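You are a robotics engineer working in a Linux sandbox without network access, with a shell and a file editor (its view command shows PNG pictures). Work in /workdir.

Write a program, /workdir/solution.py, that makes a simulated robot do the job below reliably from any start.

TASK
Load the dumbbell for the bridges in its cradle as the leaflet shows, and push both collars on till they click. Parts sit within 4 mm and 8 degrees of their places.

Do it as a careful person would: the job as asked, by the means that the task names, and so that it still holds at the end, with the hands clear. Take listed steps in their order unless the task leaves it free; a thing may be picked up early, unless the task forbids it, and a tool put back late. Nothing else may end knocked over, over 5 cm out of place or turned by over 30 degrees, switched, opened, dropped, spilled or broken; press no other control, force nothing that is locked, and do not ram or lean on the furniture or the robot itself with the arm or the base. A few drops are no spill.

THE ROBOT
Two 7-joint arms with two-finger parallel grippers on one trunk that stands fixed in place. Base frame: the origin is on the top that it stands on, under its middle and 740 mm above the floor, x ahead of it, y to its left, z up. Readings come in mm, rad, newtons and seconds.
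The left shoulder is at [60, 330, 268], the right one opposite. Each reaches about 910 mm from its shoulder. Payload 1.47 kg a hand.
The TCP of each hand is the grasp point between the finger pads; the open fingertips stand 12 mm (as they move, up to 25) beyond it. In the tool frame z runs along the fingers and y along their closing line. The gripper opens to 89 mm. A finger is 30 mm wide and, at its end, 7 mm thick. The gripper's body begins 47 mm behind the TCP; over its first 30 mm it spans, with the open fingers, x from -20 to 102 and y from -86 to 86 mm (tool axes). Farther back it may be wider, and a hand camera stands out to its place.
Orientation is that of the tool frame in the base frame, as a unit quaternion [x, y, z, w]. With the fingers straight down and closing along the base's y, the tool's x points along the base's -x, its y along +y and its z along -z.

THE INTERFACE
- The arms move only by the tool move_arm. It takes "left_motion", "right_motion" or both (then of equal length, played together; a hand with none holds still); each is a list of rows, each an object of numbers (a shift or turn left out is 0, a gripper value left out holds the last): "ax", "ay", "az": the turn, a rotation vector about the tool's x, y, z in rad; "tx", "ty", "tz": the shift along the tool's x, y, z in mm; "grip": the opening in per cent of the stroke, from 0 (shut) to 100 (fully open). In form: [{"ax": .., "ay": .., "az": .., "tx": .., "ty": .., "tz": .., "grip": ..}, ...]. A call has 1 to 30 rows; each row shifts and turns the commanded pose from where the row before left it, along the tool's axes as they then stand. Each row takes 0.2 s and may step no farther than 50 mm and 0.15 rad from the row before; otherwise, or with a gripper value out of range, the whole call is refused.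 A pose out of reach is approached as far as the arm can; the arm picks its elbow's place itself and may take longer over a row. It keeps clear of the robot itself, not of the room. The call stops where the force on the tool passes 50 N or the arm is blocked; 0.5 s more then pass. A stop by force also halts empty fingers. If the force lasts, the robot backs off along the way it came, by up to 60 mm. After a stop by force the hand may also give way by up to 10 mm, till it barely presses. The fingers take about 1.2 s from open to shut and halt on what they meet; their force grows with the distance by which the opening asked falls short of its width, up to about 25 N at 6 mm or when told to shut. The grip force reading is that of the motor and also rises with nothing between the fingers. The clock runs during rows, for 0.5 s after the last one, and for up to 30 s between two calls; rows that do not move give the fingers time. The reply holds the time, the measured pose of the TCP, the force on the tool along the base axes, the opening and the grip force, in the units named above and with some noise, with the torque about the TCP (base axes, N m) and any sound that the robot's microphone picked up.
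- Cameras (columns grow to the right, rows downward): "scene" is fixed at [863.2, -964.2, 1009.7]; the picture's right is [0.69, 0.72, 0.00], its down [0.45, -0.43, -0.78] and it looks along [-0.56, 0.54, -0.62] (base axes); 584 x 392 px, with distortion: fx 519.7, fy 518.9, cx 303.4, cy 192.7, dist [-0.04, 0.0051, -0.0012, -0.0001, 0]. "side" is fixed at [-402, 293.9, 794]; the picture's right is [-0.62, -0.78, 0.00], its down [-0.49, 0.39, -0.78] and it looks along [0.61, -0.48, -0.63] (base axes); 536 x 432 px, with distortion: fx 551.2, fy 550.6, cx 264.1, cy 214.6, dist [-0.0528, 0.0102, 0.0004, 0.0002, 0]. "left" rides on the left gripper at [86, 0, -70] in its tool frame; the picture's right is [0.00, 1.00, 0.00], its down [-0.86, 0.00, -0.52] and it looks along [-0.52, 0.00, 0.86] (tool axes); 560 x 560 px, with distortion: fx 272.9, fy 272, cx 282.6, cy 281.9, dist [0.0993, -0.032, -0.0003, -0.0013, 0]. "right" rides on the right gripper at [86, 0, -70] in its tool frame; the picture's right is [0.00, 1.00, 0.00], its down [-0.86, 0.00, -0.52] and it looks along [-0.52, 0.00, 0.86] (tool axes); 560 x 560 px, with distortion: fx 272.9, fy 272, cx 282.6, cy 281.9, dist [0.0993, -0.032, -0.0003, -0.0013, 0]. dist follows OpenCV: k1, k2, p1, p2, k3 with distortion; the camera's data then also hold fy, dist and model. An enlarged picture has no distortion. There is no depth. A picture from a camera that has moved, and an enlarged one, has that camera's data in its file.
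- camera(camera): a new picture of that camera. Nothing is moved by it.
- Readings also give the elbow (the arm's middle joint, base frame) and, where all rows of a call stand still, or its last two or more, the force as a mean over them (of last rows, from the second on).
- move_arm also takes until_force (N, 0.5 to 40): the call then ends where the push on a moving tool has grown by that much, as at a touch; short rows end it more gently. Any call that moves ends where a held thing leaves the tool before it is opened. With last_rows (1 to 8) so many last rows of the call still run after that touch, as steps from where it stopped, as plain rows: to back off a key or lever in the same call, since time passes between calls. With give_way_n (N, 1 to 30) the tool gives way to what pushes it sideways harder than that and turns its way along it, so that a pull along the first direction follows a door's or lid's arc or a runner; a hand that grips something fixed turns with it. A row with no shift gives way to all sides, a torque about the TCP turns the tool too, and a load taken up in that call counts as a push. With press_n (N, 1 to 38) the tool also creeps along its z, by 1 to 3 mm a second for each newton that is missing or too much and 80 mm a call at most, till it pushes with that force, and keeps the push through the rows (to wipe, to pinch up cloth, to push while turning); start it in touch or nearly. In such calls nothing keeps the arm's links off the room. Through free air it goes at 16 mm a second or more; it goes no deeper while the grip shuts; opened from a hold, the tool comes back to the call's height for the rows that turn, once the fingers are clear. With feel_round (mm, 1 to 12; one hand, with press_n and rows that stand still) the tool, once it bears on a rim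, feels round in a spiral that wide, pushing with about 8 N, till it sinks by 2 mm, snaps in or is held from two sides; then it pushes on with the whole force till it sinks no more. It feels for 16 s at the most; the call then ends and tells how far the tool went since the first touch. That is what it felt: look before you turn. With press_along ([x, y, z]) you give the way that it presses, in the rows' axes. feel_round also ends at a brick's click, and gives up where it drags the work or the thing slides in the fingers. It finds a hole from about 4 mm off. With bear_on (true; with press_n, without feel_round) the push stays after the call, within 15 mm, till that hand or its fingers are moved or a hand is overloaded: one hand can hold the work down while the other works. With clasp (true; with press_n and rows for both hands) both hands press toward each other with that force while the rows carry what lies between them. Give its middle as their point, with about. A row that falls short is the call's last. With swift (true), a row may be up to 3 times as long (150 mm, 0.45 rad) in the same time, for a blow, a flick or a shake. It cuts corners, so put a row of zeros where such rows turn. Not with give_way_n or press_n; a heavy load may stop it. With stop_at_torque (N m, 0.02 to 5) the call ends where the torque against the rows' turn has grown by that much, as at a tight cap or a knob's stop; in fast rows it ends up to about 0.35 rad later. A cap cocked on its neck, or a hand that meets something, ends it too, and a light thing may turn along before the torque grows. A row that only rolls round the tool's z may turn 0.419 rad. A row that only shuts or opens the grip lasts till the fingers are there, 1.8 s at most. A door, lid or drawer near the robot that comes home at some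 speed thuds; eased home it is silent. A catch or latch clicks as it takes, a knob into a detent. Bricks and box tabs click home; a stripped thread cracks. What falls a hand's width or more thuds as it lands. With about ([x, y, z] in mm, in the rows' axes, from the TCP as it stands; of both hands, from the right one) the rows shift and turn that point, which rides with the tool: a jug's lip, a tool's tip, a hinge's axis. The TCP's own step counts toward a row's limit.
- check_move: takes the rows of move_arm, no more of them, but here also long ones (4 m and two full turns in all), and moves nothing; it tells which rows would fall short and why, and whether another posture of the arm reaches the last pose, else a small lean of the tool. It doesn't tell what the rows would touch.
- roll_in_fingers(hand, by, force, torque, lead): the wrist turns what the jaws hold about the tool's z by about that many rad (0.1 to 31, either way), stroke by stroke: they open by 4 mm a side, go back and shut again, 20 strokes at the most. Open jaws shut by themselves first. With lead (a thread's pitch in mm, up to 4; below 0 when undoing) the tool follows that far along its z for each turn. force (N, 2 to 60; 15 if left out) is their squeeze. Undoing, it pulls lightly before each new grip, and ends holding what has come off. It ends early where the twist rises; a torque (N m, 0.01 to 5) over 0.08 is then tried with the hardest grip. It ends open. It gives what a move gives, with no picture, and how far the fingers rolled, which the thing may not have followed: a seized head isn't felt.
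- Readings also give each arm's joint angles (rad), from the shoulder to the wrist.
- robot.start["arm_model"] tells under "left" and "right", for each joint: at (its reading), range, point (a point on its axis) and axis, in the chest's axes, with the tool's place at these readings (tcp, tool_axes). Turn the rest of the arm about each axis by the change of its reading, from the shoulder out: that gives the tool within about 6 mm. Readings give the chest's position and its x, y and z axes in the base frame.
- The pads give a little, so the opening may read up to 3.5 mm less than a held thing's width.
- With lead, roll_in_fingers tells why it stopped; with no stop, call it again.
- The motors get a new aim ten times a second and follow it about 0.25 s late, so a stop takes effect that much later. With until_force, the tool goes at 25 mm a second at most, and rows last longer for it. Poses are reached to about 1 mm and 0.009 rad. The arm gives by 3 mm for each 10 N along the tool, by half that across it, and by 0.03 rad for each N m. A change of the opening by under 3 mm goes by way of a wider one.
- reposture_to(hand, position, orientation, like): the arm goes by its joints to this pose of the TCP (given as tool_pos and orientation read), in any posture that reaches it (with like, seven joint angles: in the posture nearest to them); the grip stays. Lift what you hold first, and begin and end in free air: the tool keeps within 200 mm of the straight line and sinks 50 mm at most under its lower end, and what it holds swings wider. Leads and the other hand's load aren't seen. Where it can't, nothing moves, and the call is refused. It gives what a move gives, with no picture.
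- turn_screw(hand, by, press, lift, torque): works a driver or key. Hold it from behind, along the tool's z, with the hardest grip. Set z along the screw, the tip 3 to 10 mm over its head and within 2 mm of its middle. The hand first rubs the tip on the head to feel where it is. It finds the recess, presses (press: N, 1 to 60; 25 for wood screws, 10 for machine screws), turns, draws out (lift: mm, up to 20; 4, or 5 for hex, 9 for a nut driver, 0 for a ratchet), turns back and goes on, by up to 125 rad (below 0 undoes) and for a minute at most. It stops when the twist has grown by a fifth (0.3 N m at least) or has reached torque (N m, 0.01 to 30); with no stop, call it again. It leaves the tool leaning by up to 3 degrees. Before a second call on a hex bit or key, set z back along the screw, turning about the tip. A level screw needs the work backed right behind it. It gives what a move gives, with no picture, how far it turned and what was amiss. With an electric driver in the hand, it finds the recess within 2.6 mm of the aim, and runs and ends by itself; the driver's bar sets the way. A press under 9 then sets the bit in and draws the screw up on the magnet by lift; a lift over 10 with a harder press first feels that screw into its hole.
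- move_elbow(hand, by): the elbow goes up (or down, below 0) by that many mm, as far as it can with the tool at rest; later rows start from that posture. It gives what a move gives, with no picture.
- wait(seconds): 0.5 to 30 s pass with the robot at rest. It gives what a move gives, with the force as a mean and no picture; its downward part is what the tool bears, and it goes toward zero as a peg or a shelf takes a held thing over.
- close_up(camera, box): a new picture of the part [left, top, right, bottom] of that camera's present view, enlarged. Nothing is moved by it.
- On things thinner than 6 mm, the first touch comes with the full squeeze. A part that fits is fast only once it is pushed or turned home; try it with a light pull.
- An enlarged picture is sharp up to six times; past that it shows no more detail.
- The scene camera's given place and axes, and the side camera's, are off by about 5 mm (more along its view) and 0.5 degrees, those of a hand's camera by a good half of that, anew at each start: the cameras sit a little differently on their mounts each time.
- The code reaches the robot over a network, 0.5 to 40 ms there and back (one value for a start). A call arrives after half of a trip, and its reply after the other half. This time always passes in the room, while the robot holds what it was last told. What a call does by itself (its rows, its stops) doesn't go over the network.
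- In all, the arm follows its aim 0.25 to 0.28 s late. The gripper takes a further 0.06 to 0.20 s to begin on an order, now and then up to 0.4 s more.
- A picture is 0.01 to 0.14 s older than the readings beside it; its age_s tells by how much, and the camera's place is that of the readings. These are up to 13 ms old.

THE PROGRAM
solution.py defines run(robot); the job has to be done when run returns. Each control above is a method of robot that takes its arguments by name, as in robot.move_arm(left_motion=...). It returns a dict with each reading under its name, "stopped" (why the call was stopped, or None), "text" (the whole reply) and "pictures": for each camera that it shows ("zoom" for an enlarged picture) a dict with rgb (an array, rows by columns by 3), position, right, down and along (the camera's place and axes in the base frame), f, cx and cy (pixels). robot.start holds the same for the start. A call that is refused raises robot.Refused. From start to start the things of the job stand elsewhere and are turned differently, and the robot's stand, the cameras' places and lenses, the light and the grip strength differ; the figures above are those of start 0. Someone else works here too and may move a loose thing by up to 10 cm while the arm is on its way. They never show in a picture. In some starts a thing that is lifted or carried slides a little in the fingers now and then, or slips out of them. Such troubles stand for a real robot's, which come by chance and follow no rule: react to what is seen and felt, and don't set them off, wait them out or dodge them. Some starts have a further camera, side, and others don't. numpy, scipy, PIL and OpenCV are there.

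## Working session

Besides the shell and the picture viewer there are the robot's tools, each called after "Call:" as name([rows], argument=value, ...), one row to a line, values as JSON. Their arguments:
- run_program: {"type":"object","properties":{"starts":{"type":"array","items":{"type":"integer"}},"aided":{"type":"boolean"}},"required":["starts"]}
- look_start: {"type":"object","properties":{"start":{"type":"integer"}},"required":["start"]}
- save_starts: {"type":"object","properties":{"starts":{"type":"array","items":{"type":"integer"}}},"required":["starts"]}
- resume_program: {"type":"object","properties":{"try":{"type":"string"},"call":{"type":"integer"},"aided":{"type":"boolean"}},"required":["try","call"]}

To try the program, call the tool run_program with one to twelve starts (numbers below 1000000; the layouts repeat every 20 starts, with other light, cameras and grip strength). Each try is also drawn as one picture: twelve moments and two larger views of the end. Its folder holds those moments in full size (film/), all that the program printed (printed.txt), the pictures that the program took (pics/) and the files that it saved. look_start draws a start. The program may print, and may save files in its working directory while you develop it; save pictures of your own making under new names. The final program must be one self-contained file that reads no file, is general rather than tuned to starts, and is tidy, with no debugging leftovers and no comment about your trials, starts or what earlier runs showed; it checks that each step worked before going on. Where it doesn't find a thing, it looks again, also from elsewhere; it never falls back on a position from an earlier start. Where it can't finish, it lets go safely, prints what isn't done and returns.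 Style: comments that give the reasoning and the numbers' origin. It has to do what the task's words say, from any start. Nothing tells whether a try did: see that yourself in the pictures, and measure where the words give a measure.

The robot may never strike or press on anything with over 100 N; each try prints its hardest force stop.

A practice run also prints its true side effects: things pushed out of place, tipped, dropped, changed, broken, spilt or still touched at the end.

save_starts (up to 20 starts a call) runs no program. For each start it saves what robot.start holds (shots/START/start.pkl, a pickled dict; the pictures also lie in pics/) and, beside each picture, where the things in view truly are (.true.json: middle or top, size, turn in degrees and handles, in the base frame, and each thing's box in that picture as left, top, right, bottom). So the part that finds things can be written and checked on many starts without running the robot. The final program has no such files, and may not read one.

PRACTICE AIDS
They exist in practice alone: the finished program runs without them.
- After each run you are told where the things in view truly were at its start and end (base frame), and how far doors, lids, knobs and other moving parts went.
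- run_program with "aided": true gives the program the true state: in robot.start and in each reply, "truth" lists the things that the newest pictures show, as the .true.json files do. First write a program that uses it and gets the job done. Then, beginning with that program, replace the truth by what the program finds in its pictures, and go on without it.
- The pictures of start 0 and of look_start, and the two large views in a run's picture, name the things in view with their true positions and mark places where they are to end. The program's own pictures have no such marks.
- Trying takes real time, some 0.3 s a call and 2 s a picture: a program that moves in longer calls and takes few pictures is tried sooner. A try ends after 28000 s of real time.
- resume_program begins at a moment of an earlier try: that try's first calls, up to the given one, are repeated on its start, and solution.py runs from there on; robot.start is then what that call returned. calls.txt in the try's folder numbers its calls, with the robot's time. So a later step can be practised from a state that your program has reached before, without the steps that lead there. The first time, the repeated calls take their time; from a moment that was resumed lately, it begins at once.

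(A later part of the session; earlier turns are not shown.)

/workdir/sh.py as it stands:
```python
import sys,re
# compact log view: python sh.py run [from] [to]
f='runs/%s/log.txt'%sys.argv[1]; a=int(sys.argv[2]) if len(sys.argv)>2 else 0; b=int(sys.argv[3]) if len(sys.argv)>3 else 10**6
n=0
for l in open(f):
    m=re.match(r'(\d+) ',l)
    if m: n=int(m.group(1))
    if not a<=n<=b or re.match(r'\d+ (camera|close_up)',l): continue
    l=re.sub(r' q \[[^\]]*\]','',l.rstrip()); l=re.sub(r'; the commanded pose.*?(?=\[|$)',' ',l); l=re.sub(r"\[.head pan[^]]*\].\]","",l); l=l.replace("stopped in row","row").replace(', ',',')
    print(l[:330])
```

Call:
run_program(starts=[440,441,442,444,445,448,449,451,454,457], aided=true)

```text
start 440: the program ran to its end; ended at 716 s after 479 calls; force stops 5, the hardest at 50 N; side effects: none; picture: runs/045_start440/film.png
truly, at the start (base frame, mm): dumbbell bar middle [228.0, -86.0, 20.0], turned 168.0 degrees; large weight plate middle [248.0, 86.0, 53.0], turned 180.0 degrees; large weight plate middle [248.0, 132.0, 53.0], turned -180.0 degrees; small weight plate middle [247.0, 178.0, 43.0], turned 180.0 degrees; large weight plate middle [248.0, -286.0, 53.0], turned 180.0 degrees; large weight plate middle [248.0, -332.0, 53.0], turned 180.0 degrees; small weight plate middle [243.0, -378.0, 43.0], turned 0.0 degrees; lock collar middle [243.0, 224.0, 37.0], turned 180.0 degrees; lock collar middle [243.0, -424.0, 37.0], turned 0.0 degrees; leaflet middle [419.0, -132.0, 133.0], turned -89.0 degrees
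truly, at the end (base frame, mm): dumbbell bar middle [124.0, -102.0, 62.0], turned -180.0 degrees; large weight plate middle [124.0, -31.0, 60.0], turned -180.0 degrees; large weight plate middle [124.0, -20.0, 60.0], turned -180.0 degrees; small weight plate middle [235.0, 18.0, 5.0], turned -92.0 degrees; large weight plate middle [125.0, -173.0, 61.0], turned -179.0 degrees; large weight plate middle [125.0, -184.0, 61.0], turned -179.0 degrees; small weight plate middle [243.0, -378.0, 43.0], turned 0.0 degrees; lock collar middle [243.0, 224.0, 37.0], turned -180.0 degrees; lock collar middle [243.0, -424.0, 37.0], turned 0.0 degrees; leaflet middle [419.0, -132.0, 133.0], turned -89.0 degrees
the bar: it slipped out of the fingers
the left small plate at 91 mm: it slipped out of the fingers
the left small plate at 91 mm: the way was blocked
the left small plate at 91 mm: the way was blocked
the left small plate at 91 mm: the way was blocked
the left small plate at 91 mm: the arm cannot get there
the left small plate at 91 mm: the small plate first had to be moved to where it can be gripped
the left small plate at 91 mm: the arm was stopped on its way: stopped (left hand): the arm was blocked; the commanded pose is now the measured one
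the left small plate at 91 mm: the arm was stopped on its way: stopped (left hand): the arm was blocked (forearm on something outside); the commanded pose is now the measured one
Stopped: 8 attempts at the left small plate at 91 mm failed. Not in place: the left small plate at 91 mm, the right small plate at 91 mm, the left collar at 106 mm, the right collar at 106 mm.
calls 479 maxW 501

start 441: the program ran to its end; ended at 634 s after 436 calls; force stops 0; side effects: bell plate right on the floor; picture: runs/045_start441/film.png
truly, at the start (base frame, mm): dumbbell bar middle [240.0, -74.0, 20.0], turned 178.0 degrees; large weight plate middle [248.0, 136.0, 53.0], turned 180.0 degrees; large weight plate middle [248.0, 182.0, 53.0], turned -180.0 degrees; small weight plate middle [247.0, 228.0, 43.0], turned 180.0 degrees; large weight plate middle [248.0, -236.0, 53.0], turned 180.0 degrees; large weight plate middle [248.0, -282.0, 53.0], turned 180.0 degrees; small weight plate middle [243.0, -328.0, 43.0], turned 0.0 degrees; lock collar middle [243.0, 274.0, 37.0], turned 180.0 degrees; lock collar middle [243.0, -374.0, 37.0], turned 0.0 degrees; leaflet middle [415.0, -61.0, 133.0], turned -91.0 degrees; leaflet middle [671.0, -50.0, 133.0], turned 90.0 degrees
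truly, at the end (base frame, mm): dumbbell bar middle [124.0, -50.0, 62.0], turned 0.0 degrees; large weight plate middle [124.0, 20.0, 60.0], turned 180.0 degrees; large weight plate middle [125.0, 31.0, 60.0], turned 0.0 degrees; small weight plate middle [125.0, 41.0, 61.0], turned 180.0 degrees; large weight plate middle [124.0, -121.0, 60.0], turned 180.0 degrees; large weight plate middle [124.0, -132.0, 60.0], turned 180.0 degrees; small weight plate middle [-355.0, -277.0, -735.0], turned -140.0 degrees; lock collar middle [243.0, 274.0, 37.0], turned -180.0 degrees; lock collar middle [243.0, -374.0, 37.0], turned 0.0 degrees; leaflet middle [415.0, -61.0, 133.0], turned -91.0 degrees
the bar: it slipped out of the fingers
the left large plate at 81 mm: it slid down to the fingertips
the left large plate at 81 mm: it slid down to the fingertips
the left small plate at 91 mm: it slipped out of the fingers
the right small plate at 91 mm: it slipped out of the fingers
the right small plate at 91 mm: it slipped out of the fingers
Stopped: no small plate is to be found on the right side. Not in place: the right small plate at 91 mm, the left collar at 106 mm, the right collar at 106 mm.
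calls 436 maxW 373

start 442: the program ran to its end; ended at 981 s after 637 calls; force stops 0; side effects: none; picture: runs/045_start442/film.png
truly, at the start (base frame, mm): dumbbell bar middle [241.0, -37.0, 20.0], turned -168.0 degrees; large weight plate middle [248.0, 136.0, 53.0], turned 180.0 degrees; large weight plate middle [248.0, 182.0, 53.0], turned -180.0 degrees; small weight plate middle [247.0, 228.0, 43.0], turned 180.0 degrees; large weight plate middle [248.0, -236.0, 53.0], turned 180.0 degrees; large weight plate middle [248.0, -282.0, 53.0], turned 180.0 degrees; small weight plate middle [243.0, -328.0, 43.0], turned 0.0 degrees; lock collar middle [243.0, 274.0, 37.0], turned 180.0 degrees; lock collar middle [243.0, -374.0, 37.0], turned 0.0 degrees; leaflet middle [416.0, -50.0, 133.0], turned -90.0 degrees; leaflet middle [671.0, -50.0, 133.0], turned 90.0 degrees
truly, at the end (base frame, mm): dumbbell bar middle [124.0, -49.0, 62.0], turned 0.0 degrees; large weight plate middle [124.0, 22.0, 60.0], turned 180.0 degrees; large weight plate middle [124.0, 33.0, 60.0], turned 180.0 degrees; small weight plate middle [124.0, 43.0, 60.0], turned 180.0 degrees; large weight plate middle [124.0, -120.0, 60.0], turned -180.0 degrees; large weight plate middle [124.0, -131.0, 61.0], turned -180.0 degrees; small weight plate middle [124.0, -141.0, 61.0], turned 0.0 degrees; lock collar middle [124.0, 59.0, 62.0], turned -180.0 degrees; lock collar middle [124.0, -157.0, 62.0], turned -180.0 degrees; leaflet middle [420.0, -50.0, 133.0], turned -90.0 degrees
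the bar: it slipped out of the fingers
the bar: the fingers met something on their way in
the right large plate at 81 mm: it slipped out of the fingers
the right small plate at 91 mm: it slipped out of the fingers
the right collar at 106 mm: it slid down to the fingertips
the right collar at 106 mm: the collar first had to be moved to where it can be gripped
the right collar at 106 mm: it slipped out of the fingers
the right collar at 106 mm: the collar first had to be moved to where it can be gripped
the left collar at 106 mm: it slipped out of the fingers
The dumbbell is loaded, and both collars clicked.
calls 637 maxW 380

start 444: the program ran to its end; ended at 549 s after 381 calls; force stops 0; side effects: bell plate right on the floor; picture: runs/045_start444/film.png
truly, at the start (base frame, mm): dumbbell bar middle [272.0, 7.0, 20.0], turned -175.0 degrees; large weight plate middle [248.0, 186.0, 53.0], turned 180.0 degrees; large weight plate middle [248.0, 232.0, 53.0], turned -180.0 degrees; small weight plate middle [247.0, 278.0, 43.0], turned 180.0 degrees; large weight plate middle [248.0, -186.0, 53.0], turned 180.0 degrees; large weight plate middle [248.0, -232.0, 53.0], turned 180.0 degrees; small weight plate middle [243.0, -278.0, 43.0], turned 0.0 degrees; lock collar middle [243.0, 324.0, 37.0], turned 180.0 degrees; lock collar middle [243.0, -324.0, 37.0], turned 0.0 degrees; leaflet middle [416.0, 0.0, 133.0], turned -90.0 degrees; leaflet middle [671.0, 0.0, 133.0], turned 90.0 degrees
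truly, at the end (base frame, mm): dumbbell bar middle [124.0, -1.0, 62.0], turned -180.0 degrees; large weight plate middle [124.0, 70.0, 60.0], turned -180.0 degrees; large weight plate middle [124.0, 81.0, 60.0], turned -180.0 degrees; small weight plate middle [124.0, 91.0, 60.0], turned -180.0 degrees; large weight plate middle [125.0, -71.0, 61.0], turned -180.0 degrees; large weight plate middle [125.0, -82.0, 60.0], turned -180.0 degrees; small weight plate middle [-506.0, -211.0, -702.0], turned 1.0 degrees; lock collar middle [243.0, 324.0, 37.0], turned -180.0 degrees; lock collar middle [243.0, -324.0, 37.0], turned 0.0 degrees; leaflet middle [416.0, 0.0, 133.0], turned -90.0 degrees
the bar: the fingers did not close on it
the right large plate at 70 mm: it slid down to the fingertips
the right large plate at 81 mm: it slipped out of the fingers
the right small plate at 91 mm: it slipped out of the fingers
Stopped: no small plate is to be found on the right side. Not in place: the right small plate at 91 mm, the left collar at 106 mm, the right collar at 106 mm.
calls 381 maxW 390

start 445: the program ran to its end; ended at 233 s after 170 calls; force stops 0; side effects: none; picture: runs/045_start445/film.png
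truly, at the start (base frame, mm): dumbbell bar middle [221.0, -78.0, 20.0], turned -173.0 degrees; large weight plate middle [248.0, 136.0, 53.0], turned 180.0 degrees; large weight plate middle [248.0, 182.0, 53.0], turned 180.0 degrees; small weight plate middle [247.0, 228.0, 43.0], turned 180.0 degrees; large weight plate middle [247.0, -236.0, 53.0], turned 180.0 degrees; large weight plate middle [247.0, -282.0, 53.0], turned 180.0 degrees; small weight plate middle [243.0, -328.0, 43.0], turned 0.0 degrees; lock collar middle [243.0, 274.0, 37.0], turned 180.0 degrees; lock collar middle [243.0, -374.0, 37.0], turned 0.0 degrees; leaflet middle [416.0, -50.0, 133.0], turned -90.0 degrees; leaflet middle [671.0, -50.0, 133.0], turned 90.0 degrees
truly, at the end (base frame, mm): dumbbell bar middle [204.0, -78.0, 20.0], turned 7.0 degrees; large weight plate middle [248.0, 136.0, 53.0], turned 180.0 degrees; large weight plate middle [248.0, 182.0, 53.0], turned 180.0 degrees; small weight plate middle [247.0, 228.0, 43.0], turned 180.0 degrees; large weight plate middle [247.0, -236.0, 53.0], turned 180.0 degrees; large weight plate middle [247.0, -282.0, 53.0], turned 180.0 degrees; small weight plate middle [243.0, -328.0, 43.0], turned 0.0 degrees; lock collar middle [243.0, 274.0, 37.0], turned 180.0 degrees; lock collar middle [243.0, -374.0, 37.0], turned 0.0 degrees; leaflet middle [416.0, -50.0, 133.0], turned -90.0 degrees
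the bar: it slipped out of the fingers
the bar: the fingers met something on their way in
the bar: the fingers met something on their way in
the bar: the fingers met something on their way in
the bar: the fingers met something on their way in
the bar: the fingers met something on their way in
the bar: the fingers met something on their way in
the bar: the fingers met something on their way in
Stopped: 8 attempts at the bar failed. Not in place: the bar, the left large plate at 70 mm, the right large plate at 70 mm, the left large plate at 81 mm, the right large plate at 81 mm, the left small plate at 91 mm, the right small plate at 91 mm, the left collar at 106 mm, the right collar at 106 mm.
calls 170 maxW 372

start 448: the program ran to its end; ended at 587 s after 398 calls; force stops 0; side effects: none; picture: runs/045_start448/film.png
truly, at the start (base frame, mm): dumbbell bar middle [268.0, -14.0, 20.0], turned -176.0 degrees; large weight plate middle [248.0, 186.0, 53.0], turned 180.0 degrees; large weight plate middle [248.0, 232.0, 53.0], turned -180.0 degrees; small weight plate middle [247.0, 278.0, 43.0], turned 180.0 degrees; large weight plate middle [248.0, -186.0, 53.0], turned 180.0 degrees; large weight plate middle [248.0, -232.0, 53.0], turned 180.0 degrees; small weight plate middle [243.0, -278.0, 43.0], turned 0.0 degrees; lock collar middle [243.0, 324.0, 37.0], turned 180.0 degrees; lock collar middle [243.0, -324.0, 37.0], turned 0.0 degrees; leaflet middle [416.0, 18.0, 133.0], turned -91.0 degrees; leaflet middle [671.0, 0.0, 133.0], turned 90.0 degrees
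truly, at the end (base frame, mm): dumbbell bar middle [124.0, -2.0, 62.0], turned 180.0 degrees; large weight plate middle [125.0, 69.0, 60.0], turned 180.0 degrees; large weight plate middle [125.0, 80.0, 61.0], turned 180.0 degrees; small weight plate middle [296.0, 166.0, 23.0], turned -161.0 degrees; large weight plate middle [124.0, -72.0, 60.0], turned 180.0 degrees; large weight plate middle [124.0, -83.0, 60.0], turned 180.0 degrees; small weight plate middle [243.0, -278.0, 43.0], turned 0.0 degrees; lock collar middle [243.0, 324.0, 37.0], turned -180.0 degrees; lock collar middle [243.0, -324.0, 37.0], turned 0.0 degrees; leaflet middle [420.0, 16.0, 133.0], turned -92.0 degrees
the right large plate at 81 mm: it slipped out of the fingers
the left large plate at 81 mm: it slipped out of the fingers
the left large plate at 81 mm: the large plate first had to be moved to where it can be gripped
the left small plate at 91 mm: it slipped out of the fingers
the left small plate at 91 mm: it slipped out of the fingers
Stopped: the small plate stands where the fingers have no room. Not in place: the left small plate at 91 mm, the right small plate at 91 mm, the left collar at 106 mm, the right collar at 106 mm.
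calls 398 maxW 480

start 449: the program ran to its end; ended at 796 s after 519 calls; force stops 0; side effects: none; picture: runs/045_start449/film.png
truly, at the start (base frame, mm): dumbbell bar middle [236.0, -44.0, 20.0], turned 176.0 degrees; large weight plate middle [248.0, 136.0, 53.0], turned 180.0 degrees; large weight plate middle [248.0, 182.0, 53.0], turned -180.0 degrees; small weight plate middle [247.0, 228.0, 43.0], turned 180.0 degrees; large weight plate middle [248.0, -236.0, 53.0], turned 180.0 degrees; large weight plate middle [248.0, -282.0, 53.0], turned 180.0 degrees; small weight plate middle [243.0, -328.0, 43.0], turned 0.0 degrees; lock collar middle [243.0, 274.0, 37.0], turned 180.0 degrees; lock collar middle [243.0, -374.0, 37.0], turned 0.0 degrees; leaflet middle [413.0, -34.0, 133.0], turned -91.0 degrees; leaflet middle [671.0, -50.0, 133.0], turned 90.0 degrees
truly, at the end (base frame, mm): dumbbell bar middle [124.0, -50.0, 62.0], turned 180.0 degrees; large weight plate middle [124.0, 21.0, 60.0], turned 180.0 degrees; large weight plate middle [125.0, 32.0, 61.0], turned 0.0 degrees; small weight plate middle [124.0, 42.0, 61.0], turned 180.0 degrees; large weight plate middle [124.0, -120.0, 61.0], turned 180.0 degrees; large weight plate middle [124.0, -131.0, 60.0], turned 180.0 degrees; small weight plate middle [124.0, -141.0, 60.0], turned 0.0 degrees; lock collar middle [124.0, 58.0, 62.0], turned 0.0 degrees; lock collar middle [124.0, -158.0, 62.0], turned 180.0 degrees; leaflet middle [413.0, -34.0, 133.0], turned -91.0 degrees
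the right large plate at 70 mm: it slipped out of the fingers
the left large plate at 81 mm: it slipped out of the fingers
the left small plate at 91 mm: it slipped out of the fingers
the right small plate at 91 mm: it slipped out of the fingers
the right collar at 106 mm: it slipped out of the fingers
the left collar at 106 mm: it slipped out of the fingers
The dumbbell is loaded, and both collars clicked.
calls 519 maxW 368

start 451: the program ran to its end; ended at 799 s after 541 calls; force stops 0; side effects: none; picture: runs/045_start451/film.png
truly, at the start (base frame, mm): dumbbell bar middle [234.0, 34.0, 20.0], turned -164.0 degrees; large weight plate middle [248.0, 186.0, 53.0], turned 180.0 degrees; large weight plate middle [248.0, 232.0, 53.0], turned -180.0 degrees; small weight plate middle [247.0, 278.0, 43.0], turned 180.0 degrees; large weight plate middle [248.0, -186.0, 53.0], turned 180.0 degrees; large weight plate middle [248.0, -232.0, 53.0], turned 180.0 degrees; small weight plate middle [243.0, -278.0, 43.0], turned 0.0 degrees; lock collar middle [243.0, 324.0, 37.0], turned 180.0 degrees; lock collar middle [243.0, -324.0, 37.0], turned 0.0 degrees; leaflet middle [416.0, 0.0, 133.0], turned -90.0 degrees; leaflet middle [671.0, 0.0, 133.0], turned 90.0 degrees
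truly, at the end (base frame, mm): dumbbell bar middle [125.0, 2.0, 62.0], turned 180.0 degrees; large weight plate middle [125.0, 72.0, 60.0], turned 180.0 degrees; large weight plate middle [125.0, 83.0, 60.0], turned 180.0 degrees; small weight plate middle [125.0, 93.0, 60.0], turned 0.0 degrees; large weight plate middle [125.0, -69.0, 61.0], turned 0.0 degrees; large weight plate middle [125.0, -80.0, 60.0], turned -180.0 degrees; small weight plate middle [125.0, -90.0, 60.0], turned -180.0 degrees; lock collar middle [243.0, 324.0, 37.0], turned -180.0 degrees; lock collar middle [234.0, -362.0, 21.0], turned 116.0 degrees; leaflet middle [416.0, 0.0, 133.0], turned -90.0 degrees
the bar: it slipped out of the fingers
the right large plate at 70 mm: it slipped out of the fingers
the right large plate at 81 mm: the way was blocked
the right large plate at 81 mm: the large plate first had to be moved to where it can be gripped
the left small plate at 91 mm: it slipped out of the fingers
the right small plate at 91 mm: it slid down to the fingertips
the right collar at 106 mm: it slipped out of the fingers
Stopped: the collar stands where the fingers have no room. Not in place: the left collar at 106 mm, the right collar at 106 mm.
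calls 541 maxW 389

start 454: the program ran to its end; ended at 804 s after 536 calls; force stops 0; side effects: none; picture: runs/045_start454/film.png
truly, at the start (base frame, mm): dumbbell bar middle [248.0, -20.0, 20.0], turned -170.0 degrees; large weight plate middle [248.0, 186.0, 53.0], turned 180.0 degrees; large weight plate middle [248.0, 232.0, 53.0], turned 180.0 degrees; small weight plate middle [247.0, 278.0, 43.0], turned 180.0 degrees; large weight plate middle [248.0, -186.0, 53.0], turned 180.0 degrees; large weight plate middle [247.0, -232.0, 53.0], turned 180.0 degrees; small weight plate middle [243.0, -278.0, 43.0], turned 0.0 degrees; lock collar middle [243.0, 324.0, 37.0], turned 180.0 degrees; lock collar middle [243.0, -324.0, 37.0], turned 0.0 degrees; leaflet middle [412.0, -23.0, 133.0], turned -91.0 degrees; leaflet middle [671.0, 0.0, 133.0], turned 90.0 degrees
truly, at the end (base frame, mm): dumbbell bar middle [124.0, 1.0, 62.0], turned -180.0 degrees; large weight plate middle [124.0, 71.0, 60.0], turned -180.0 degrees; large weight plate middle [124.0, 82.0, 61.0], turned -180.0 degrees; small weight plate middle [124.0, 92.0, 60.0], turned 0.0 degrees; large weight plate middle [125.0, -70.0, 60.0], turned 0.0 degrees; large weight plate middle [125.0, -81.0, 61.0], turned -180.0 degrees; small weight plate middle [125.0, -91.0, 61.0], turned -180.0 degrees; lock collar middle [124.0, 108.0, 62.0], turned 0.0 degrees; lock collar middle [125.0, -107.0, 62.0], turned -180.0 degrees; leaflet middle [412.0, -23.0, 133.0], turned -91.0 degrees
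the bar: it slipped out of the fingers
the right large plate at 70 mm: it slipped out of the fingers
the right large plate at 81 mm: it slid down to the fingertips
the left small plate at 91 mm: it slipped out of the fingers
the left collar at 106 mm: it slid down to the fingertips
The dumbbell is loaded, and both collars clicked.
calls 536 maxW 414

start 457: the program ran to its end; ended at 854 s after 569 calls; force stops 0; side effects: none; picture: runs/045_start457/film.png
truly, at the start (base frame, mm): dumbbell bar middle [221.0, -67.0, 20.0], turned -161.0 degrees; large weight plate middle [248.0, 86.0, 53.0], turned 180.0 degrees; large weight plate middle [248.0, 132.0, 53.0], turned 180.0 degrees; small weight plate middle [247.0, 178.0, 43.0], turned 180.0 degrees; large weight plate middle [247.0, -286.0, 53.0], turned 180.0 degrees; large weight plate middle [247.0, -332.0, 53.0], turned 180.0 degrees; small weight plate middle [243.0, -378.0, 43.0], turned 0.0 degrees; lock collar middle [243.0, 224.0, 37.0], turned 180.0 degrees; lock collar middle [243.0, -424.0, 37.0], turned 0.0 degrees; leaflet middle [418.0, -87.0, 133.0], turned -91.0 degrees; leaflet middle [671.0, -100.0, 133.0], turned 90.0 degrees
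truly, at the end (base frame, mm): dumbbell bar middle [125.0, -99.0, 62.0], turned 180.0 degrees; large weight plate middle [125.0, -29.0, 60.0], turned 180.0 degrees; large weight plate middle [125.0, -18.0, 61.0], turned 180.0 degrees; small weight plate middle [125.0, -8.0, 60.0], turned 180.0 degrees; large weight plate middle [124.0, -170.0, 60.0], turned -180.0 degrees; large weight plate middle [124.0, -181.0, 60.0], turned -180.0 degrees; small weight plate middle [124.0, -191.0, 60.0], turned -180.0 degrees; lock collar middle [125.0, 8.0, 62.0], turned 180.0 degrees; lock collar middle [124.0, -207.0, 62.0], turned 180.0 degrees; leaflet middle [420.0, -87.0, 133.0], turned -92.0 degrees
the bar: it slipped out of the fingers
the left large plate at 70 mm: it slipped out of the fingers
the right large plate at 70 mm: it slipped out of the fingers
the right large plate at 81 mm: it slid down to the fingertips
the left large plate at 81 mm: it slid down to the fingertips
the right small plate at 91 mm: it slipped out of the fingers
the left collar at 106 mm: it slipped out of the fingers
The dumbbell is loaded, and both collars clicked.
calls 569 maxW 378
```

```bash
cd /workdir; for s in 440 441 444 445 448 451; do echo == $s; awk '/^[0-9]+ /{n=$1} /DROP|PRINT|FIT locate/{print n,$0}' runs/045_start$s/log.txt | cut -c1-210 | tail -14; done
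```

```text
== 440
314     FIT locate v42 [118.85  63.5    3.57] moved [ 0.21 -1.08  1.57] axis [-0.02 -0.    1.  ] share 0.92 [('small', [120.0, 63.0, 5.0], 133.0, 180)]
328     PRINT the left small plate at 91 mm: the way was blocked
349     FIT locate v47 [115.52  66.23   3.81] moved [ 0.23 -1.32 -1.19] axis [-0.02 -0.    1.  ] share 0.94 []
360     PRINT the left small plate at 91 mm: the way was blocked
381     FIT locate v52 [113.02  68.75   3.57] moved [ 0.03 -0.17 -1.43] axis [-0.02  0.    1.  ] share 0.94 [('small', [114.0, 69.0, 5.0], 135.0, 180)]
392     PRINT the left small plate at 91 mm: the way was blocked
414     FIT locate v57 [112.54  69.42   3.46] moved [ 0.23 -0.94  1.46] axis [-0.02 -0.    1.  ] share 0.94 []
437     PRINT the left small plate at 91 mm: the arm cannot get there
455     FIT locate v62 [235.65  20.95   3.91] moved [ 0.51  1.02 -1.09] axis [-0.01 -0.    1.  ] share 0.95 [('small', [236.0, 21.0, 5.0], -91.0, 0)]
467     PRINT the left small plate at 91 mm: the small plate first had to be moved to where it can be gripped
470     PRINT the left small plate at 91 mm: the arm was stopped on its way: stopped (left hand): the arm was blocked; the commanded pose is now the measured one
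473     PRINT the left small plate at 91 mm: the arm was stopped on its way: stopped (left hand): the arm was blocked (forearm on something outside); the commanded pose is now the measured one
475     PRINT Stopped: 8 attempts at the left small plate at 91 mm failed. Not in place: the left small plate at 91 mm, the right small plate at 91 mm, the left collar at 106 mm, the right collar at 106 mm.
479     PRINT calls 479 maxW 501
== 441
218 DROP left 11.0 at [247. 182. 122.] []
221     PRINT the left large plate at 81 mm: it slid down to the fingertips
238     FIT locate v34 [245.17 181.7   52.75] moved [ 0.66  0.75 -0.25] axis [-0.  1. -0.] share 0.81 [('large', [245.0, 182.0, 53.0], 0.0, 90)]
249     PRINT the left large plate at 81 mm: it slid down to the fingertips
265     FIT locate v40 [247.34 182.83  52.49] moved [ 0.56  0.53 -0.51] axis [0. 1. 0.] share 0.78 [('large', [247.0, 183.0, 53.0], 0.0, 90)]
318 DROP left 9.0 at [243. 144. 122.] []
319     PRINT the left small plate at 91 mm: it slipped out of the fingers
333     FIT locate v50 [245.4  137.82  40.9 ] moved [ 1.1   0.75 -0.1 ] axis [0.   1.   0.01] share 0.61 [('small', [245.0, 138.0, 42.0], 180.0, 90)]
388 DROP right 9.0 at [ 240. -194.  116.] [('small', 204, -194, 38, 0, 90)]
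388     PRINT the right small plate at 91 mm: it slipped out of the fingers
402     FIT locate v61 [ 204.25 -193.38   37.21] moved [ 1.55  0.09 -0.79] axis [0. 1. 0.] share 0.97 [('small', [204.0, -194.0, 38.0], 0.0, 90)]
410     PRINT the right small plate at 91 mm: it slipped out of the fingers
432     PRINT Stopped: no small plate is to be found on the right side. Not in place: the right small plate at 91 mm, the left collar at 106 mm, the right collar at 106 mm.
436     PRINT calls 436 maxW 373
== 444
55     PRINT the bar: the fingers did not close on it
142 DROP right 11.0 at [ 246. -180.  134.] [('large', 254, -180, 72, -180, 90)]
145     PRINT the right large plate at 70 mm: it slid down to the fingertips
160     FIT locate v26 [ 248.69 -145.56   46.63] moved [-0.06 -0.85 -0.37] axis [-0.01  1.    0.  ] share 0.95 [('large', [249.0, -146.0, 47.0], -180.0, 90)]
211 DROP right 11.0 at [ 249. -230.  134.] [('large', 247, -235, 53, 143, 94)]
211     PRINT the right large plate at 81 mm: it slipped out of the fingers
225     FIT locate v36 [ 247.33 -234.17   52.56] moved [-1.25  2.74 -0.44] axis [-0.    1.    0.08] share 0.78 [('large', [247.0, -235.0, 53.0], 143.0, 94)]
355 DROP right 9.0 at [ 241. -208.  119.] [('small', -498, -211, -702, 1, 90)]
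355     PRINT the right small plate at 91 mm: it slipped out of the fingers
377     PRINT Stopped: no small plate is to be found on the right side. Not in place: the right small plate at 91 mm, the left collar at 106 mm, the right collar at 106 mm.
381     PRINT calls 381 maxW 390
== 445
62 DROP left 30 at [221. -80. 110.] [('dumbbell', 204, -78, 20, 7, 90)]
62     PRINT the bar: it slipped out of the fingers
75     PRINT the bar: the fingers met something on their way in
89     PRINT the bar: the fingers met something on their way in
104     PRINT the bar: the fingers met something on their way in
120     PRINT the bar: the fingers met something on their way in
134     PRINT the bar: the fingers met something on their way in
149     PRINT the bar: the fingers met something on their way in
164     PRINT the bar: the fingers met something on their way in
166     PRINT Stopped: 8 attempts at the bar failed. Not in place: the bar, the left large plate at 70 mm, the right large plate at 70 mm, the left large plate at 81 mm, the right large plate at 81 mm, the left
170     PRINT calls 170 maxW 372
== 448
174     PRINT the right large plate at 81 mm: it slipped out of the fingers
189     FIT locate v28 [ 254.05 -146.32   47.64] moved [ 0.53 -0.46  0.64] axis [0.02 1.   0.  ] share 0.87 [('large', [254.0, -146.0, 48.0], 179.0, 90)]
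242 DROP left 11.0 at [243. 191. 133.] [('large', 250, 191, 72, 177, 91)]
243     PRINT the left large plate at 81 mm: it slipped out of the fingers
258     FIT locate v38 [246.03  73.78   5.85] moved [-1.38 -1.31 -2.15] axis [-0.03 -0.01  1.  ] share 0.89 [('large', [247.0, 74.0, 6.0], 104.0, 180)]
287     PRINT the left large plate at 81 mm: the large plate first had to be moved to where it can be gripped
303     FIT locate v42 [248.31 161.89  46.42] moved [-0.87 -1.06  2.42] axis [ 0.    0.99 -0.11] share 0.83 [('large', [248.0, 162.0, 47.0], -151.0, 84)]
357 DROP left 9.0 at [239. 147. 121.] [('small', 295, 147, 38, -180, 90)]
357     PRINT the left small plate at 91 mm: it slipped out of the fingers
372     FIT locate v52 [295.08 146.67  36.95] moved [ 0.82  0.1  -1.05] axis [ 0.  1. -0.] share 0.96 [('small', [295.0, 147.0, 38.0], -180.0, 90)]
380     PRINT the left small plate at 91 mm: it slipped out of the fingers
394     FIT locate v57 [296.08 166.3   22.29] moved [-1.81  1.15 -0.71] axis [ 0.43 -0.36  0.83] share 0.99 [('small', [296.0, 166.0, 23.0], -161.0, 33)]
394     PRINT Stopped: the small plate stands where the fingers have no room. Not in place: the left small plate at 91 mm, the right small plate at 91 mm, the left collar at 106 mm, the right collar at 106 mm.
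398     PRINT calls 398 maxW 480
== 451
249     FIT locate v39 [ 262.1  -108.51    5.78] moved [0.64 0.99 0.78] axis [-0.01  0.01  1.  ] share 0.83 [('large', [262.0, -108.0, 6.0], -137.0, 0)]
274     PRINT the right large plate at 81 mm: the large plate first had to be moved to where it can be gripped
288     FIT locate v43 [ 253.39 -158.49   47.45] moved [-0.39 -1.22  0.45] axis [-0.01  1.   -0.01] share 0.77 [('large', [253.0, -158.0, 48.0], 180.0, 90)]
380 DROP left 9.0 at [245. 237. 123.] [('small', 239, 236, 42, -34, 82)]
380     PRINT the left small plate at 91 mm: it slipped out of the fingers
394     FIT locate v57 [239.33 235.39  42.19] moved [ 1.22 -3.74  1.19] axis [-0.    0.99 -0.17] share 0.65 [('small', [239.0, 236.0, 42.0], -34.0, 82)]
444 DROP right 9.0 at [ 244. -278.   95.] []
447     PRINT the right small plate at 91 mm: it slid down to the fingertips
463     FIT locate v67 [ 246.56 -279.21   41.95] moved [ 1.54 -1.11 -2.05] axis [-0.    1.   -0.01] share 0.67 [('small', [247.0, -279.0, 43.0], 180.0, 90)]
522 DROP right 44 at [ 244. -310.   77.] [('lock', 234, -362, 21, 116, 133)]
522     PRINT the right collar at 106 mm: it slipped out of the fingers
537     FIT locate v77 [ 234.21 -362.51   20.84] moved [ 0.46 -0.36  0.84] axis [ 0.01 -0.73  0.68] share 1.00 [('lock', [234.0, -362.0, 21.0], 116.0, 133)]
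537     PRINT Stopped: the collar stands where the fingers have no room. Not in place: the left collar at 106 mm, the right collar at 106 mm.
541     PRINT calls 541 maxW 389
```

```bash
cd /workdir && python sh.py 045_start441 402 411 | cut -c1-200; echo; python sh.py 045_start444 350 356 | cut -c1-200; echo; python sh.py 045_start448 372 381 | cut -c1-200; echo; python sh.py 045_start445 68 77 | cut -c1-220; echo; python sh.py 045_start440 292 300 | cut -c1-220; python sh.py 045_start440 314 332 | cut -c1-250
```

```text
    FIT locate v61 [ 204.25 -193.38   37.21] moved [ 1.55  0.09 -0.79] axis [0. 1. 0.] share 0.97 [('small',[204.0,-194.0,38.0],0.0,90)]
403 595s move r [234.9,-152.5,199.7] F [-0.2,-0.3,-0.4] M [0.01,-0.01,-0.01] w 30.2 W347
404 597s repo r [219.9,-193.8,154.5] F [0.3,0.8,0.3] M [0.02,0.02,0.02] w 30.2 W347
405 599s wait r [220.0,-193.5,154.7] F [-0.2,0.3,-0.6] M [-0.01,0.02,-0.01] w 30.2 W347
    FIT confirm v62 [ 204.62 -193.48   37.21] moved [ 0.36 -0.1   0.  ] axis [0. 1. 0.] share 0.99 [('small',[204.0,-194.0,38.0],0.0,90)]
407 600s move r [213.3,-194.2,120.2] F [-0.1,-0.6,1.0] M [0.0,-0.01,0.0] w 30.2 W347
408 602s move r [205.4,-193.9,80.5] F [-0.6,-0.3,0.6] M [-0.01,-0.01,0.0] w 30.2 W347
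409 603s move r [205.3,-194.0,80.5] F [0.6,-0.3,-0.3] M [-0.04,-0.01,0.01] w 8.6 W347
      changed [('small',136,-194,38,1,90)]
410 606s move r [205.3,-193.1,121.1] F [0.0,0.5,0.2] M [-0.01,-0.01,-0.02] w 0.1 W347
    PRINT the right small plate at 91 mm: it slipped out of the fingers
      changed [('small',-1,-195,38,1,90)]
411 607s move r [204.8,-193.3,120.9] F [0.7,0.2,0.0] M [-0.02,0.02,0.01] w 9.8 W347
      changed [('small',-297,-209,-702,7,95)]

350 513s wait r [243.1,-278.1,118.4] F [1.0,0.7,-2.8] M [0.0,0.0,-0.03] w 8.4 W334
    FIT part_in_hand v50 [ 242.38 -277.5    75.68] moved [-0.62  0.59 -0.12] axis [ 0. -1. -0.] share 0.82 [('small',[242.0,-278.0,76.0],-1.0,90)]
    FIT part_in_hand v50 [ 242.46 -277.5    75.67] moved [10.39  0.62 22.06] axis [ 0. -1. -0.] share 0.82 [('small',[242.0,-278.0,76.0],-1.0,90)]
      changed [('small',241,-208,76,-1,90)]
352 516s move r [241.4,-207.7,118.9] F [0.4,0.1,-2.1] M [-0.01,0.0,0.01] w 8.4 W334
      changed [('small',174,-208,57,0,90)]
353 518s move r [241.3,-207.5,118.8] F [-0.1,-0.1,0.8] M [-0.02,0.02,-0.01] w 14.0 W334
      changed [('small',-260,-208,-689,1,90)]
354 519s wait r [241.3,-207.5,118.8] F [0.7,0.1,0.6] M [0.02,0.0,-0.05] w 14.0 W334  ['heard: thud']
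      changed [('small',-498,-211,-702,1,90)]
355 520s move r [241.3,-207.5,118.8] F [-0.5,0.5,0.4] M [0.01,-0.03,0.0] w 0.0 W334
DROP right 9.0 at [ 241. -208.  119.] [('small',-498,-211,-702,1,90)]
    PRINT the right small plate at 91 mm: it slipped out of the fingers
      changed [('small',-506,-211,-702,1,90)]
356 521s move r [241.3,-207.5,118.7] F [-0.3,0.7,-1.2] M [0.01,0.03,-0.02] w 9.9 W334

    FIT locate v52 [295.08 146.67  36.95] moved [ 0.82  0.1  -1.05] axis [ 0.  1. -0.] share 0.96 [('small',[295.0,147.0,38.0],-180.0,90)]
373 548s move l [274.2,175.6,199.4] F [-1.2,0.8,-0.2] M [0.01,-0.01,0.0] w 30.1 W343
      changed [('leaflet',671,0,133,90,0)]
374 550s repo l [298.9,146.7,155.0] F [0.1,-0.3,-0.2] M [-0.02,0.02,0.02] w 30.1 W354
375 552s wait l [298.9,146.8,155.1] F [0.6,-0.6,-0.6] M [0.02,0.02,-0.04] w 30.1 W354
    FIT confirm v53 [294.84 146.76  36.95] moved [-0.24  0.08  0.  ] axis [ 0.  1. -0.] share 1.00 [('small',[295.0,147.0,38.0],-180.0,90)]
377 552s move l [294.2,146.4,120.8] F [-0.9,-0.5,-0.8] M [0.01,0.03,0.01] w 30.1 W352
378 555s move l [289.8,147.5,81.2] F [-0.6,0.3,0.2] M [0.02,-0.03,-0.04] w 30.1 W349
379 556s move l [289.8,147.5,81.1] F [-0.1,0.4,-0.2] M [0.04,0.01,0.02] w 8.8 W349
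      changed [('small',296,166,23,-161,33),('leaflet',420,16,133,-92,0)]
380 559s move l [290.2,145.8,120.8] F [0.1,0.5,-0.4] M [0.0,0.01,-0.02] w 0.0 W353
    PRINT the left small plate at 91 mm: it slipped out of the fingers
381 560s move l [289.2,146.5,120.9] F [0.2,-0.2,0.4] M [0.0,0.0,0.01] w 10.2 W354

    FIT find_bar v12 [203.76 -77.72  20.5 ] moved [-3.52  2.3   0.  ] axis [-0.12  0.99  0.  ] share 0.74 [('dumbbell',[204.0,-78.0,20.0],7.0,90)]
69 100s repo l [221.0,-63.8,240.3] F [0.6,0.1,0.1] M [0.03,-0.03,-0.02] w 52.3 W353
70 101s repo l [204.0,-77.9,150.1] F [-0.1,0.8,1.1] M [-0.01,-0.03,0.04] w 52.3 W314
71 102s wait l [204.0,-77.9,150.2] F [0.1,1.3,-0.1] M [-0.01,-0.03,-0.01] w 52.3 W314
    FIT find_bar v13 [203.87 -78.59  20.5 ] moved [ 0.12 -0.87  0.  ] axis [-0.12  0.99  0.  ] share 0.86 [('dumbbell',[204.0,-78.0,20.0],7.0,90)]
73 104s move l [204.2,-77.9,104.2] F [1.0,0.2,0.3] M [-0.01,-0.01,-0.01] w 52.3 W292
74 104s move l [203.1,-78.6,75.5] F [0.3,0.5,-0.6] M [-0.01,-0.02,0.02] w 52.3 W275
75 107s move l [204.9,-79.2,43.8] F [0.8,-0.3,0.2] M [0.03,0.06,0.06] w 51.9 W256 row 7 (left hand): UNTIL 
    PRINT the bar: the fingers met something on their way in
76 108s move l [207.1,-78.9,44.5] F [4.3,0.5,0.2] M [-0.06,0.19,0.0] w 61.1 W257
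77 109s move l [205.8,-76.8,134.2] F [0.4,0.5,0.8] M [-0.02,0.01,-0.02] w 61.9 W308

292 421s wait l [129.6,40.8,104.8] F [-0.3,-0.3,0.0] M [0.01,0.02,0.0] w 9.1 W338
    FIT part_in_hand v38 [131.32  41.71  69.02] moved [6.97 1.09 8.31] axis [-0. -1.  0.] share 0.33 [('small',[136.0,45.0,44.0],167.0,97)]
    FIT part_in_hand v38 [152.6   41.61  52.21] moved [26.13  1.1  17.41] axis [-0. -1.  0.] share 0.28 [('small',[136.0,45.0,44.0],167.0,97)]
      changed [('small',135,45,47,167,97)]
294 422s move l [128.8,41.1,107.3] F [0.5,-0.5,-0.1] M [0.03,0.05,-0.02] w 9.1 W340
      changed [('small',136,45,47,167,97)]
295 423s move l [129.0,40.9,107.2] F [-0.5,0.0,0.1] M [-0.03,0.04,0.0] w 9.1 W339
      changed [('small',136,46,48,167,97)]
296 424s move l [129.7,41.4,108.7] F [0.3,0.0,1.0] M [-0.03,-0.02,0.0] w 9.1 W340
297 425s wait l [129.6,41.4,108.7] F [-0.1,0.2,0.3] M [0.01,0.0,-0.01] w 9.1 W340
      changed [('small',120,63,6,133,180)]
298 427s move l [129.5,26.3,109.5] F [0.6,-0.6,-0.5] M [-0.01,0.0,-0.04] w 0.0 W332 row 7 (left hand): the held thing left the tool 
      changed [('small',120,63,5,133,180)]
299 428s wait l [129.5,26.5,109.5] F [-0.2,-0.8,0.0] M [0.01,-0.03,0.02] w 0.0 W332
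    PRINT the left small plate at 91 mm: it slipped out of the fingers
300 429s move l [129.5,26.5,109.4] F [-0.2,-0.2,-0.8] M [0.03,0.0,0.01] w 10.1 W332
    FIT locate v42 [118.85  63.5    3.57] moved [ 0.21 -1.08  1.57] axis [-0.02 -0.    1.  ] share 0.92 [('small',[120.0,63.0,5.0],133.0,180)]
315 453s move l [234.3,105.7,199.9] F [-1.2,0.0,0.1] M [-0.03,0.0,0.01] w 86.4 W344
316 455s repo l [213.7,101.9,177.3] F [0.3,-0.8,-0.1] M [0.06,0.0,-0.01] w 86.4 W346
317 457s repo l [193.1,98.2,155.3] F [0.2,0.2,0.1] M [0.0,-0.03,-0.02] w 86.4 W355
318 460s repo l [172.2,94.7,133.3] F [-0.6,-0.1,0.5] M [0.0,0.01,-0.02] w 86.4 W369
319 465s repo l [151.6,90.9,110.6] F [0.4,-0.4,0.4] M [0.04,-0.04,0.01] w 86.4 W369
320 467s repo l [130.9,87.1,88.4] F [0.4,0.7,0.7] M [-0.02,0.04,0.01] w 86.4 W373
321 469s wait l [130.9,87.3,88.4] F [-0.4,-0.1,0.1] M [-0.01,0.01,-0.02] w 86.4 W373
    FIT confirm v43 [118.96  62.94   3.57] moved [ 0.11 -0.56  0.  ] axis [-0.02 -0.    1.  ] share 1.00 [('small',[120.0,63.0,5.0],133.0,180)]
323 470s move l [123.2,73.8,57.0] F [-0.3,-0.2,-0.6] M [-0.04,-0.02,0.01] w 86.4 W363
324 470s move l [124.0,73.0,57.2] F [-0.5,0.2,0.0] M [0.02,0.02,0.03] w 86.4 W362
325 471s move l [124.9,73.5,56.9] F [0.1,0.3,-0.1] M [-0.05,-0.03,0.04] w 86.4 W363
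326 474s move l [117.5,60.1,20.1] F [0.8,0.3,0.0] M [0.03,0.0,-0.01] w 86.4 W354
      changed [('small',116,65,5,134,180)]
327 475s move l [114.5,62.6,21.7] F [-5.0,2.3,30.3] M [0.06,-0.26,0.45] w 75.4 W354
328 476s move l [114.4,63.0,21.9] F [5.3,6.9,16.3] M [0.76,0.29,-0.43] w 75.1 W354 row 1 (left hand): UNTIL 
    PRINT the left small plate at 91 mm: the way was blocked
      changed [('small',116,66,5,134,180)]
329 477s move l [114.6,63.2,21.8] F [3.3,3.1,7.0] M [0.3,0.14,-0.21] w 75.1 W354 row 1 (left hand): UNTIL 
330 478s move l [114.6,63.7,21.8] F [0.3,-0.5,-0.7] M [0.03,-0.01,-0.01] w 85.3 W354
331 480s move l [132.8,94.7,104.5] F [-0.2,0.6,-1.5] M [-0.02,-0.01,0.0] w 85.3 W379
332 483s repo l [188.3,112.2,156.5] F [-0.8,-0.5,0.6] M [0.01,0.02,0.01] w 85.3 W209
```

```bash
cd /workdir && grep -E '^(28[0-9]|29[01]) ' runs/045_start440/log.txt | cut -c1-150; awk '/^[0-9]+ /{n=$1} /DROP/{print n,$0}' runs/045_start440/log.txt | cut -c1-200; python sh.py 045_start440 276 291 | grep -v '^[0-9]' | cut -c1-200; echo; grep -E '^(42[4-9]|43[0-9]|45[6-9]|46[0-9]|47[0-9]) (move|repo)' runs/045_start440/log.txt | sed -e 's/ M \[[^]]*\]//' -e 's/, /,/g' | cut -c1-260
```

```text
280 405s wait l [238.9, 45.7, 122.3] F [0.2, 0.7, 0.1] M [-0.05, 0.02, 0.0] w 9.1 q [-0.13 -0.36  1.02  2.53  0.55  1.02  0.5 ] W328  
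281 close_up {'camera': 'left', 'box': [155, 169, 409, 423]}
282 407s move l [239.8, 44.8, 105.4] F [0.6, -0.5, 0.8] M [-0.02, 0.07, -0.01] w 9.1 q [-0.16 -0.29  1.07  2.55  0.53  0.95  0.52] W326  
283 412s move l [128.3, 42.1, 105.0] F [0.1, -0.2, 0.4] M [-0.01, 0.02, -0.02] w 9.1 q [ 0.14 -0.52  1.01  2.68  0.81  1.11  0.55] W339  
284 413s wait l [128.4, 42.2, 104.9] F [0.1, 0.2, -0.2] M [-0.04, 0.0, 0.0] w 9.1 q [ 0.14 -0.52  1.01  2.68  0.81  1.11  0.55] W339  
285 close_up {'camera': 'left', 'box': [155, 170, 409, 424]}
286 414s move l [128.2, 40.7, 105.5] F [-0.9, 0.2, -0.5] M [0.03, 0.01, 0.01] w 9.1 q [ 0.14 -0.51  1.01  2.67  0.81  1.11  0.55] W338  
287 415s move l [129.3, 41.7, 105.9] F [-0.2, 0.5, 0.6] M [-0.04, 0.01, 0.01] w 9.1 q [ 0.14 -0.51  1.    2.67  0.8   1.11  0.55] W339  
288 416s wait l [129.0, 41.9, 105.4] F [-0.4, -1.3, -0.3] M [-0.03, 0.03, 0.0] w 9.1 q [ 0.14 -0.51  1.01  2.67  0.8   1.11  0.55] W338  
289 418s move l [129.2, 36.3, 104.0] F [0.2, 0.5, 0.0] M [-0.02, 0.02, 0.03] w 9.1 q [ 0.12 -0.48  1.03  2.65  0.79  1.09  0.56] W334 stopped in row 5
290 419s wait l [129.6, 36.2, 104.2] F [-0.8, 3.7, -0.1] M [0.08, 0.02, -0.03] w 9.1 q [ 0.13 -0.48  1.03  2.66  0.79  1.09  0.56] W335  
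291 420s move l [129.8, 40.6, 105.0] F [-0.3, -0.4, 0.1] M [0.01, -0.02, 0.0] w 9.1 q [ 0.14 -0.5   1.01  2.67  0.8   1.1   0.55] W338  
61 DROP left 30 at [228. -86.  80.] [('dumbbell', 229, -86, 20, 169, 90)]
112 DROP left 11.0 at [176.  44. 106.] [('large', 180, 45, 48, 179, 90)]
180 DROP right 11.0 at [ 249. -331.  106.] []
278 DROP left 9.0 at [244. 108. 122.] [('small', 257, 108, 63, -179, 90)]
      changed [('small',257,107,63,-180,90)]
      changed [('small',257,108,63,-179,90)]
DROP left 9.0 at [244. 108. 122.] [('small',257,108,63,-179,90)]
      changed [('small',253,49,63,168,96)]
      changed [('small',253,49,64,168,96)]
    FIT part_in_hand v36 [267.58  46.61  58.82] moved [ 29.47   0.99 -19.08] axis [ 0. -1.  0.] share 0.28 [('small',[253.0,49.0,64.0],168.0,96)]
    FIT part_in_hand v36 [253.05  46.15  63.19] moved [10.22  0.56 10.86] axis [ 0. -1.  0.] share 0.33 [('small',[253.0,49.0,64.0],168.0,96)]
      changed [('small',254,48,47,168,96)]
      changed [('small',136,45,45,170,96)]
      changed [('small',137,45,45,170,96)]
    FIT part_in_hand v37 [114.7   42.52  55.9 ] moved [-8.46  0.41 -4.9 ] axis [-0. -1.  0.] share 0.40 [('small',[137.0,45.0,45.0],170.0,96)]
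    FIT part_in_hand v37 [136.38  42.8   44.58] moved [11.1   0.76  9.69] axis [-0. -1.  0.] share 0.33 [('small',[137.0,45.0,45.0],170.0,96)]
      changed [('small',136,44,46,170,95)]
      changed [('small',137,45,46,170,96)]
      changed [('small',136,41,43,167,98)]
      changed [('small',136,41,44,167,98)]
      changed [('small',137,45,45,167,97)]
      changed [('small',136,45,44,167,97)]

427 reposture_to REFUSED it found no way there; nothing moved
429 reposture_to REFUSED it found no way there; nothing moved
431 reposture_to REFUSED it found no way there; nothing moved
433 reposture_to REFUSED it found no way there; nothing moved
435 reposture_to REFUSED it found no way there; nothing moved
```

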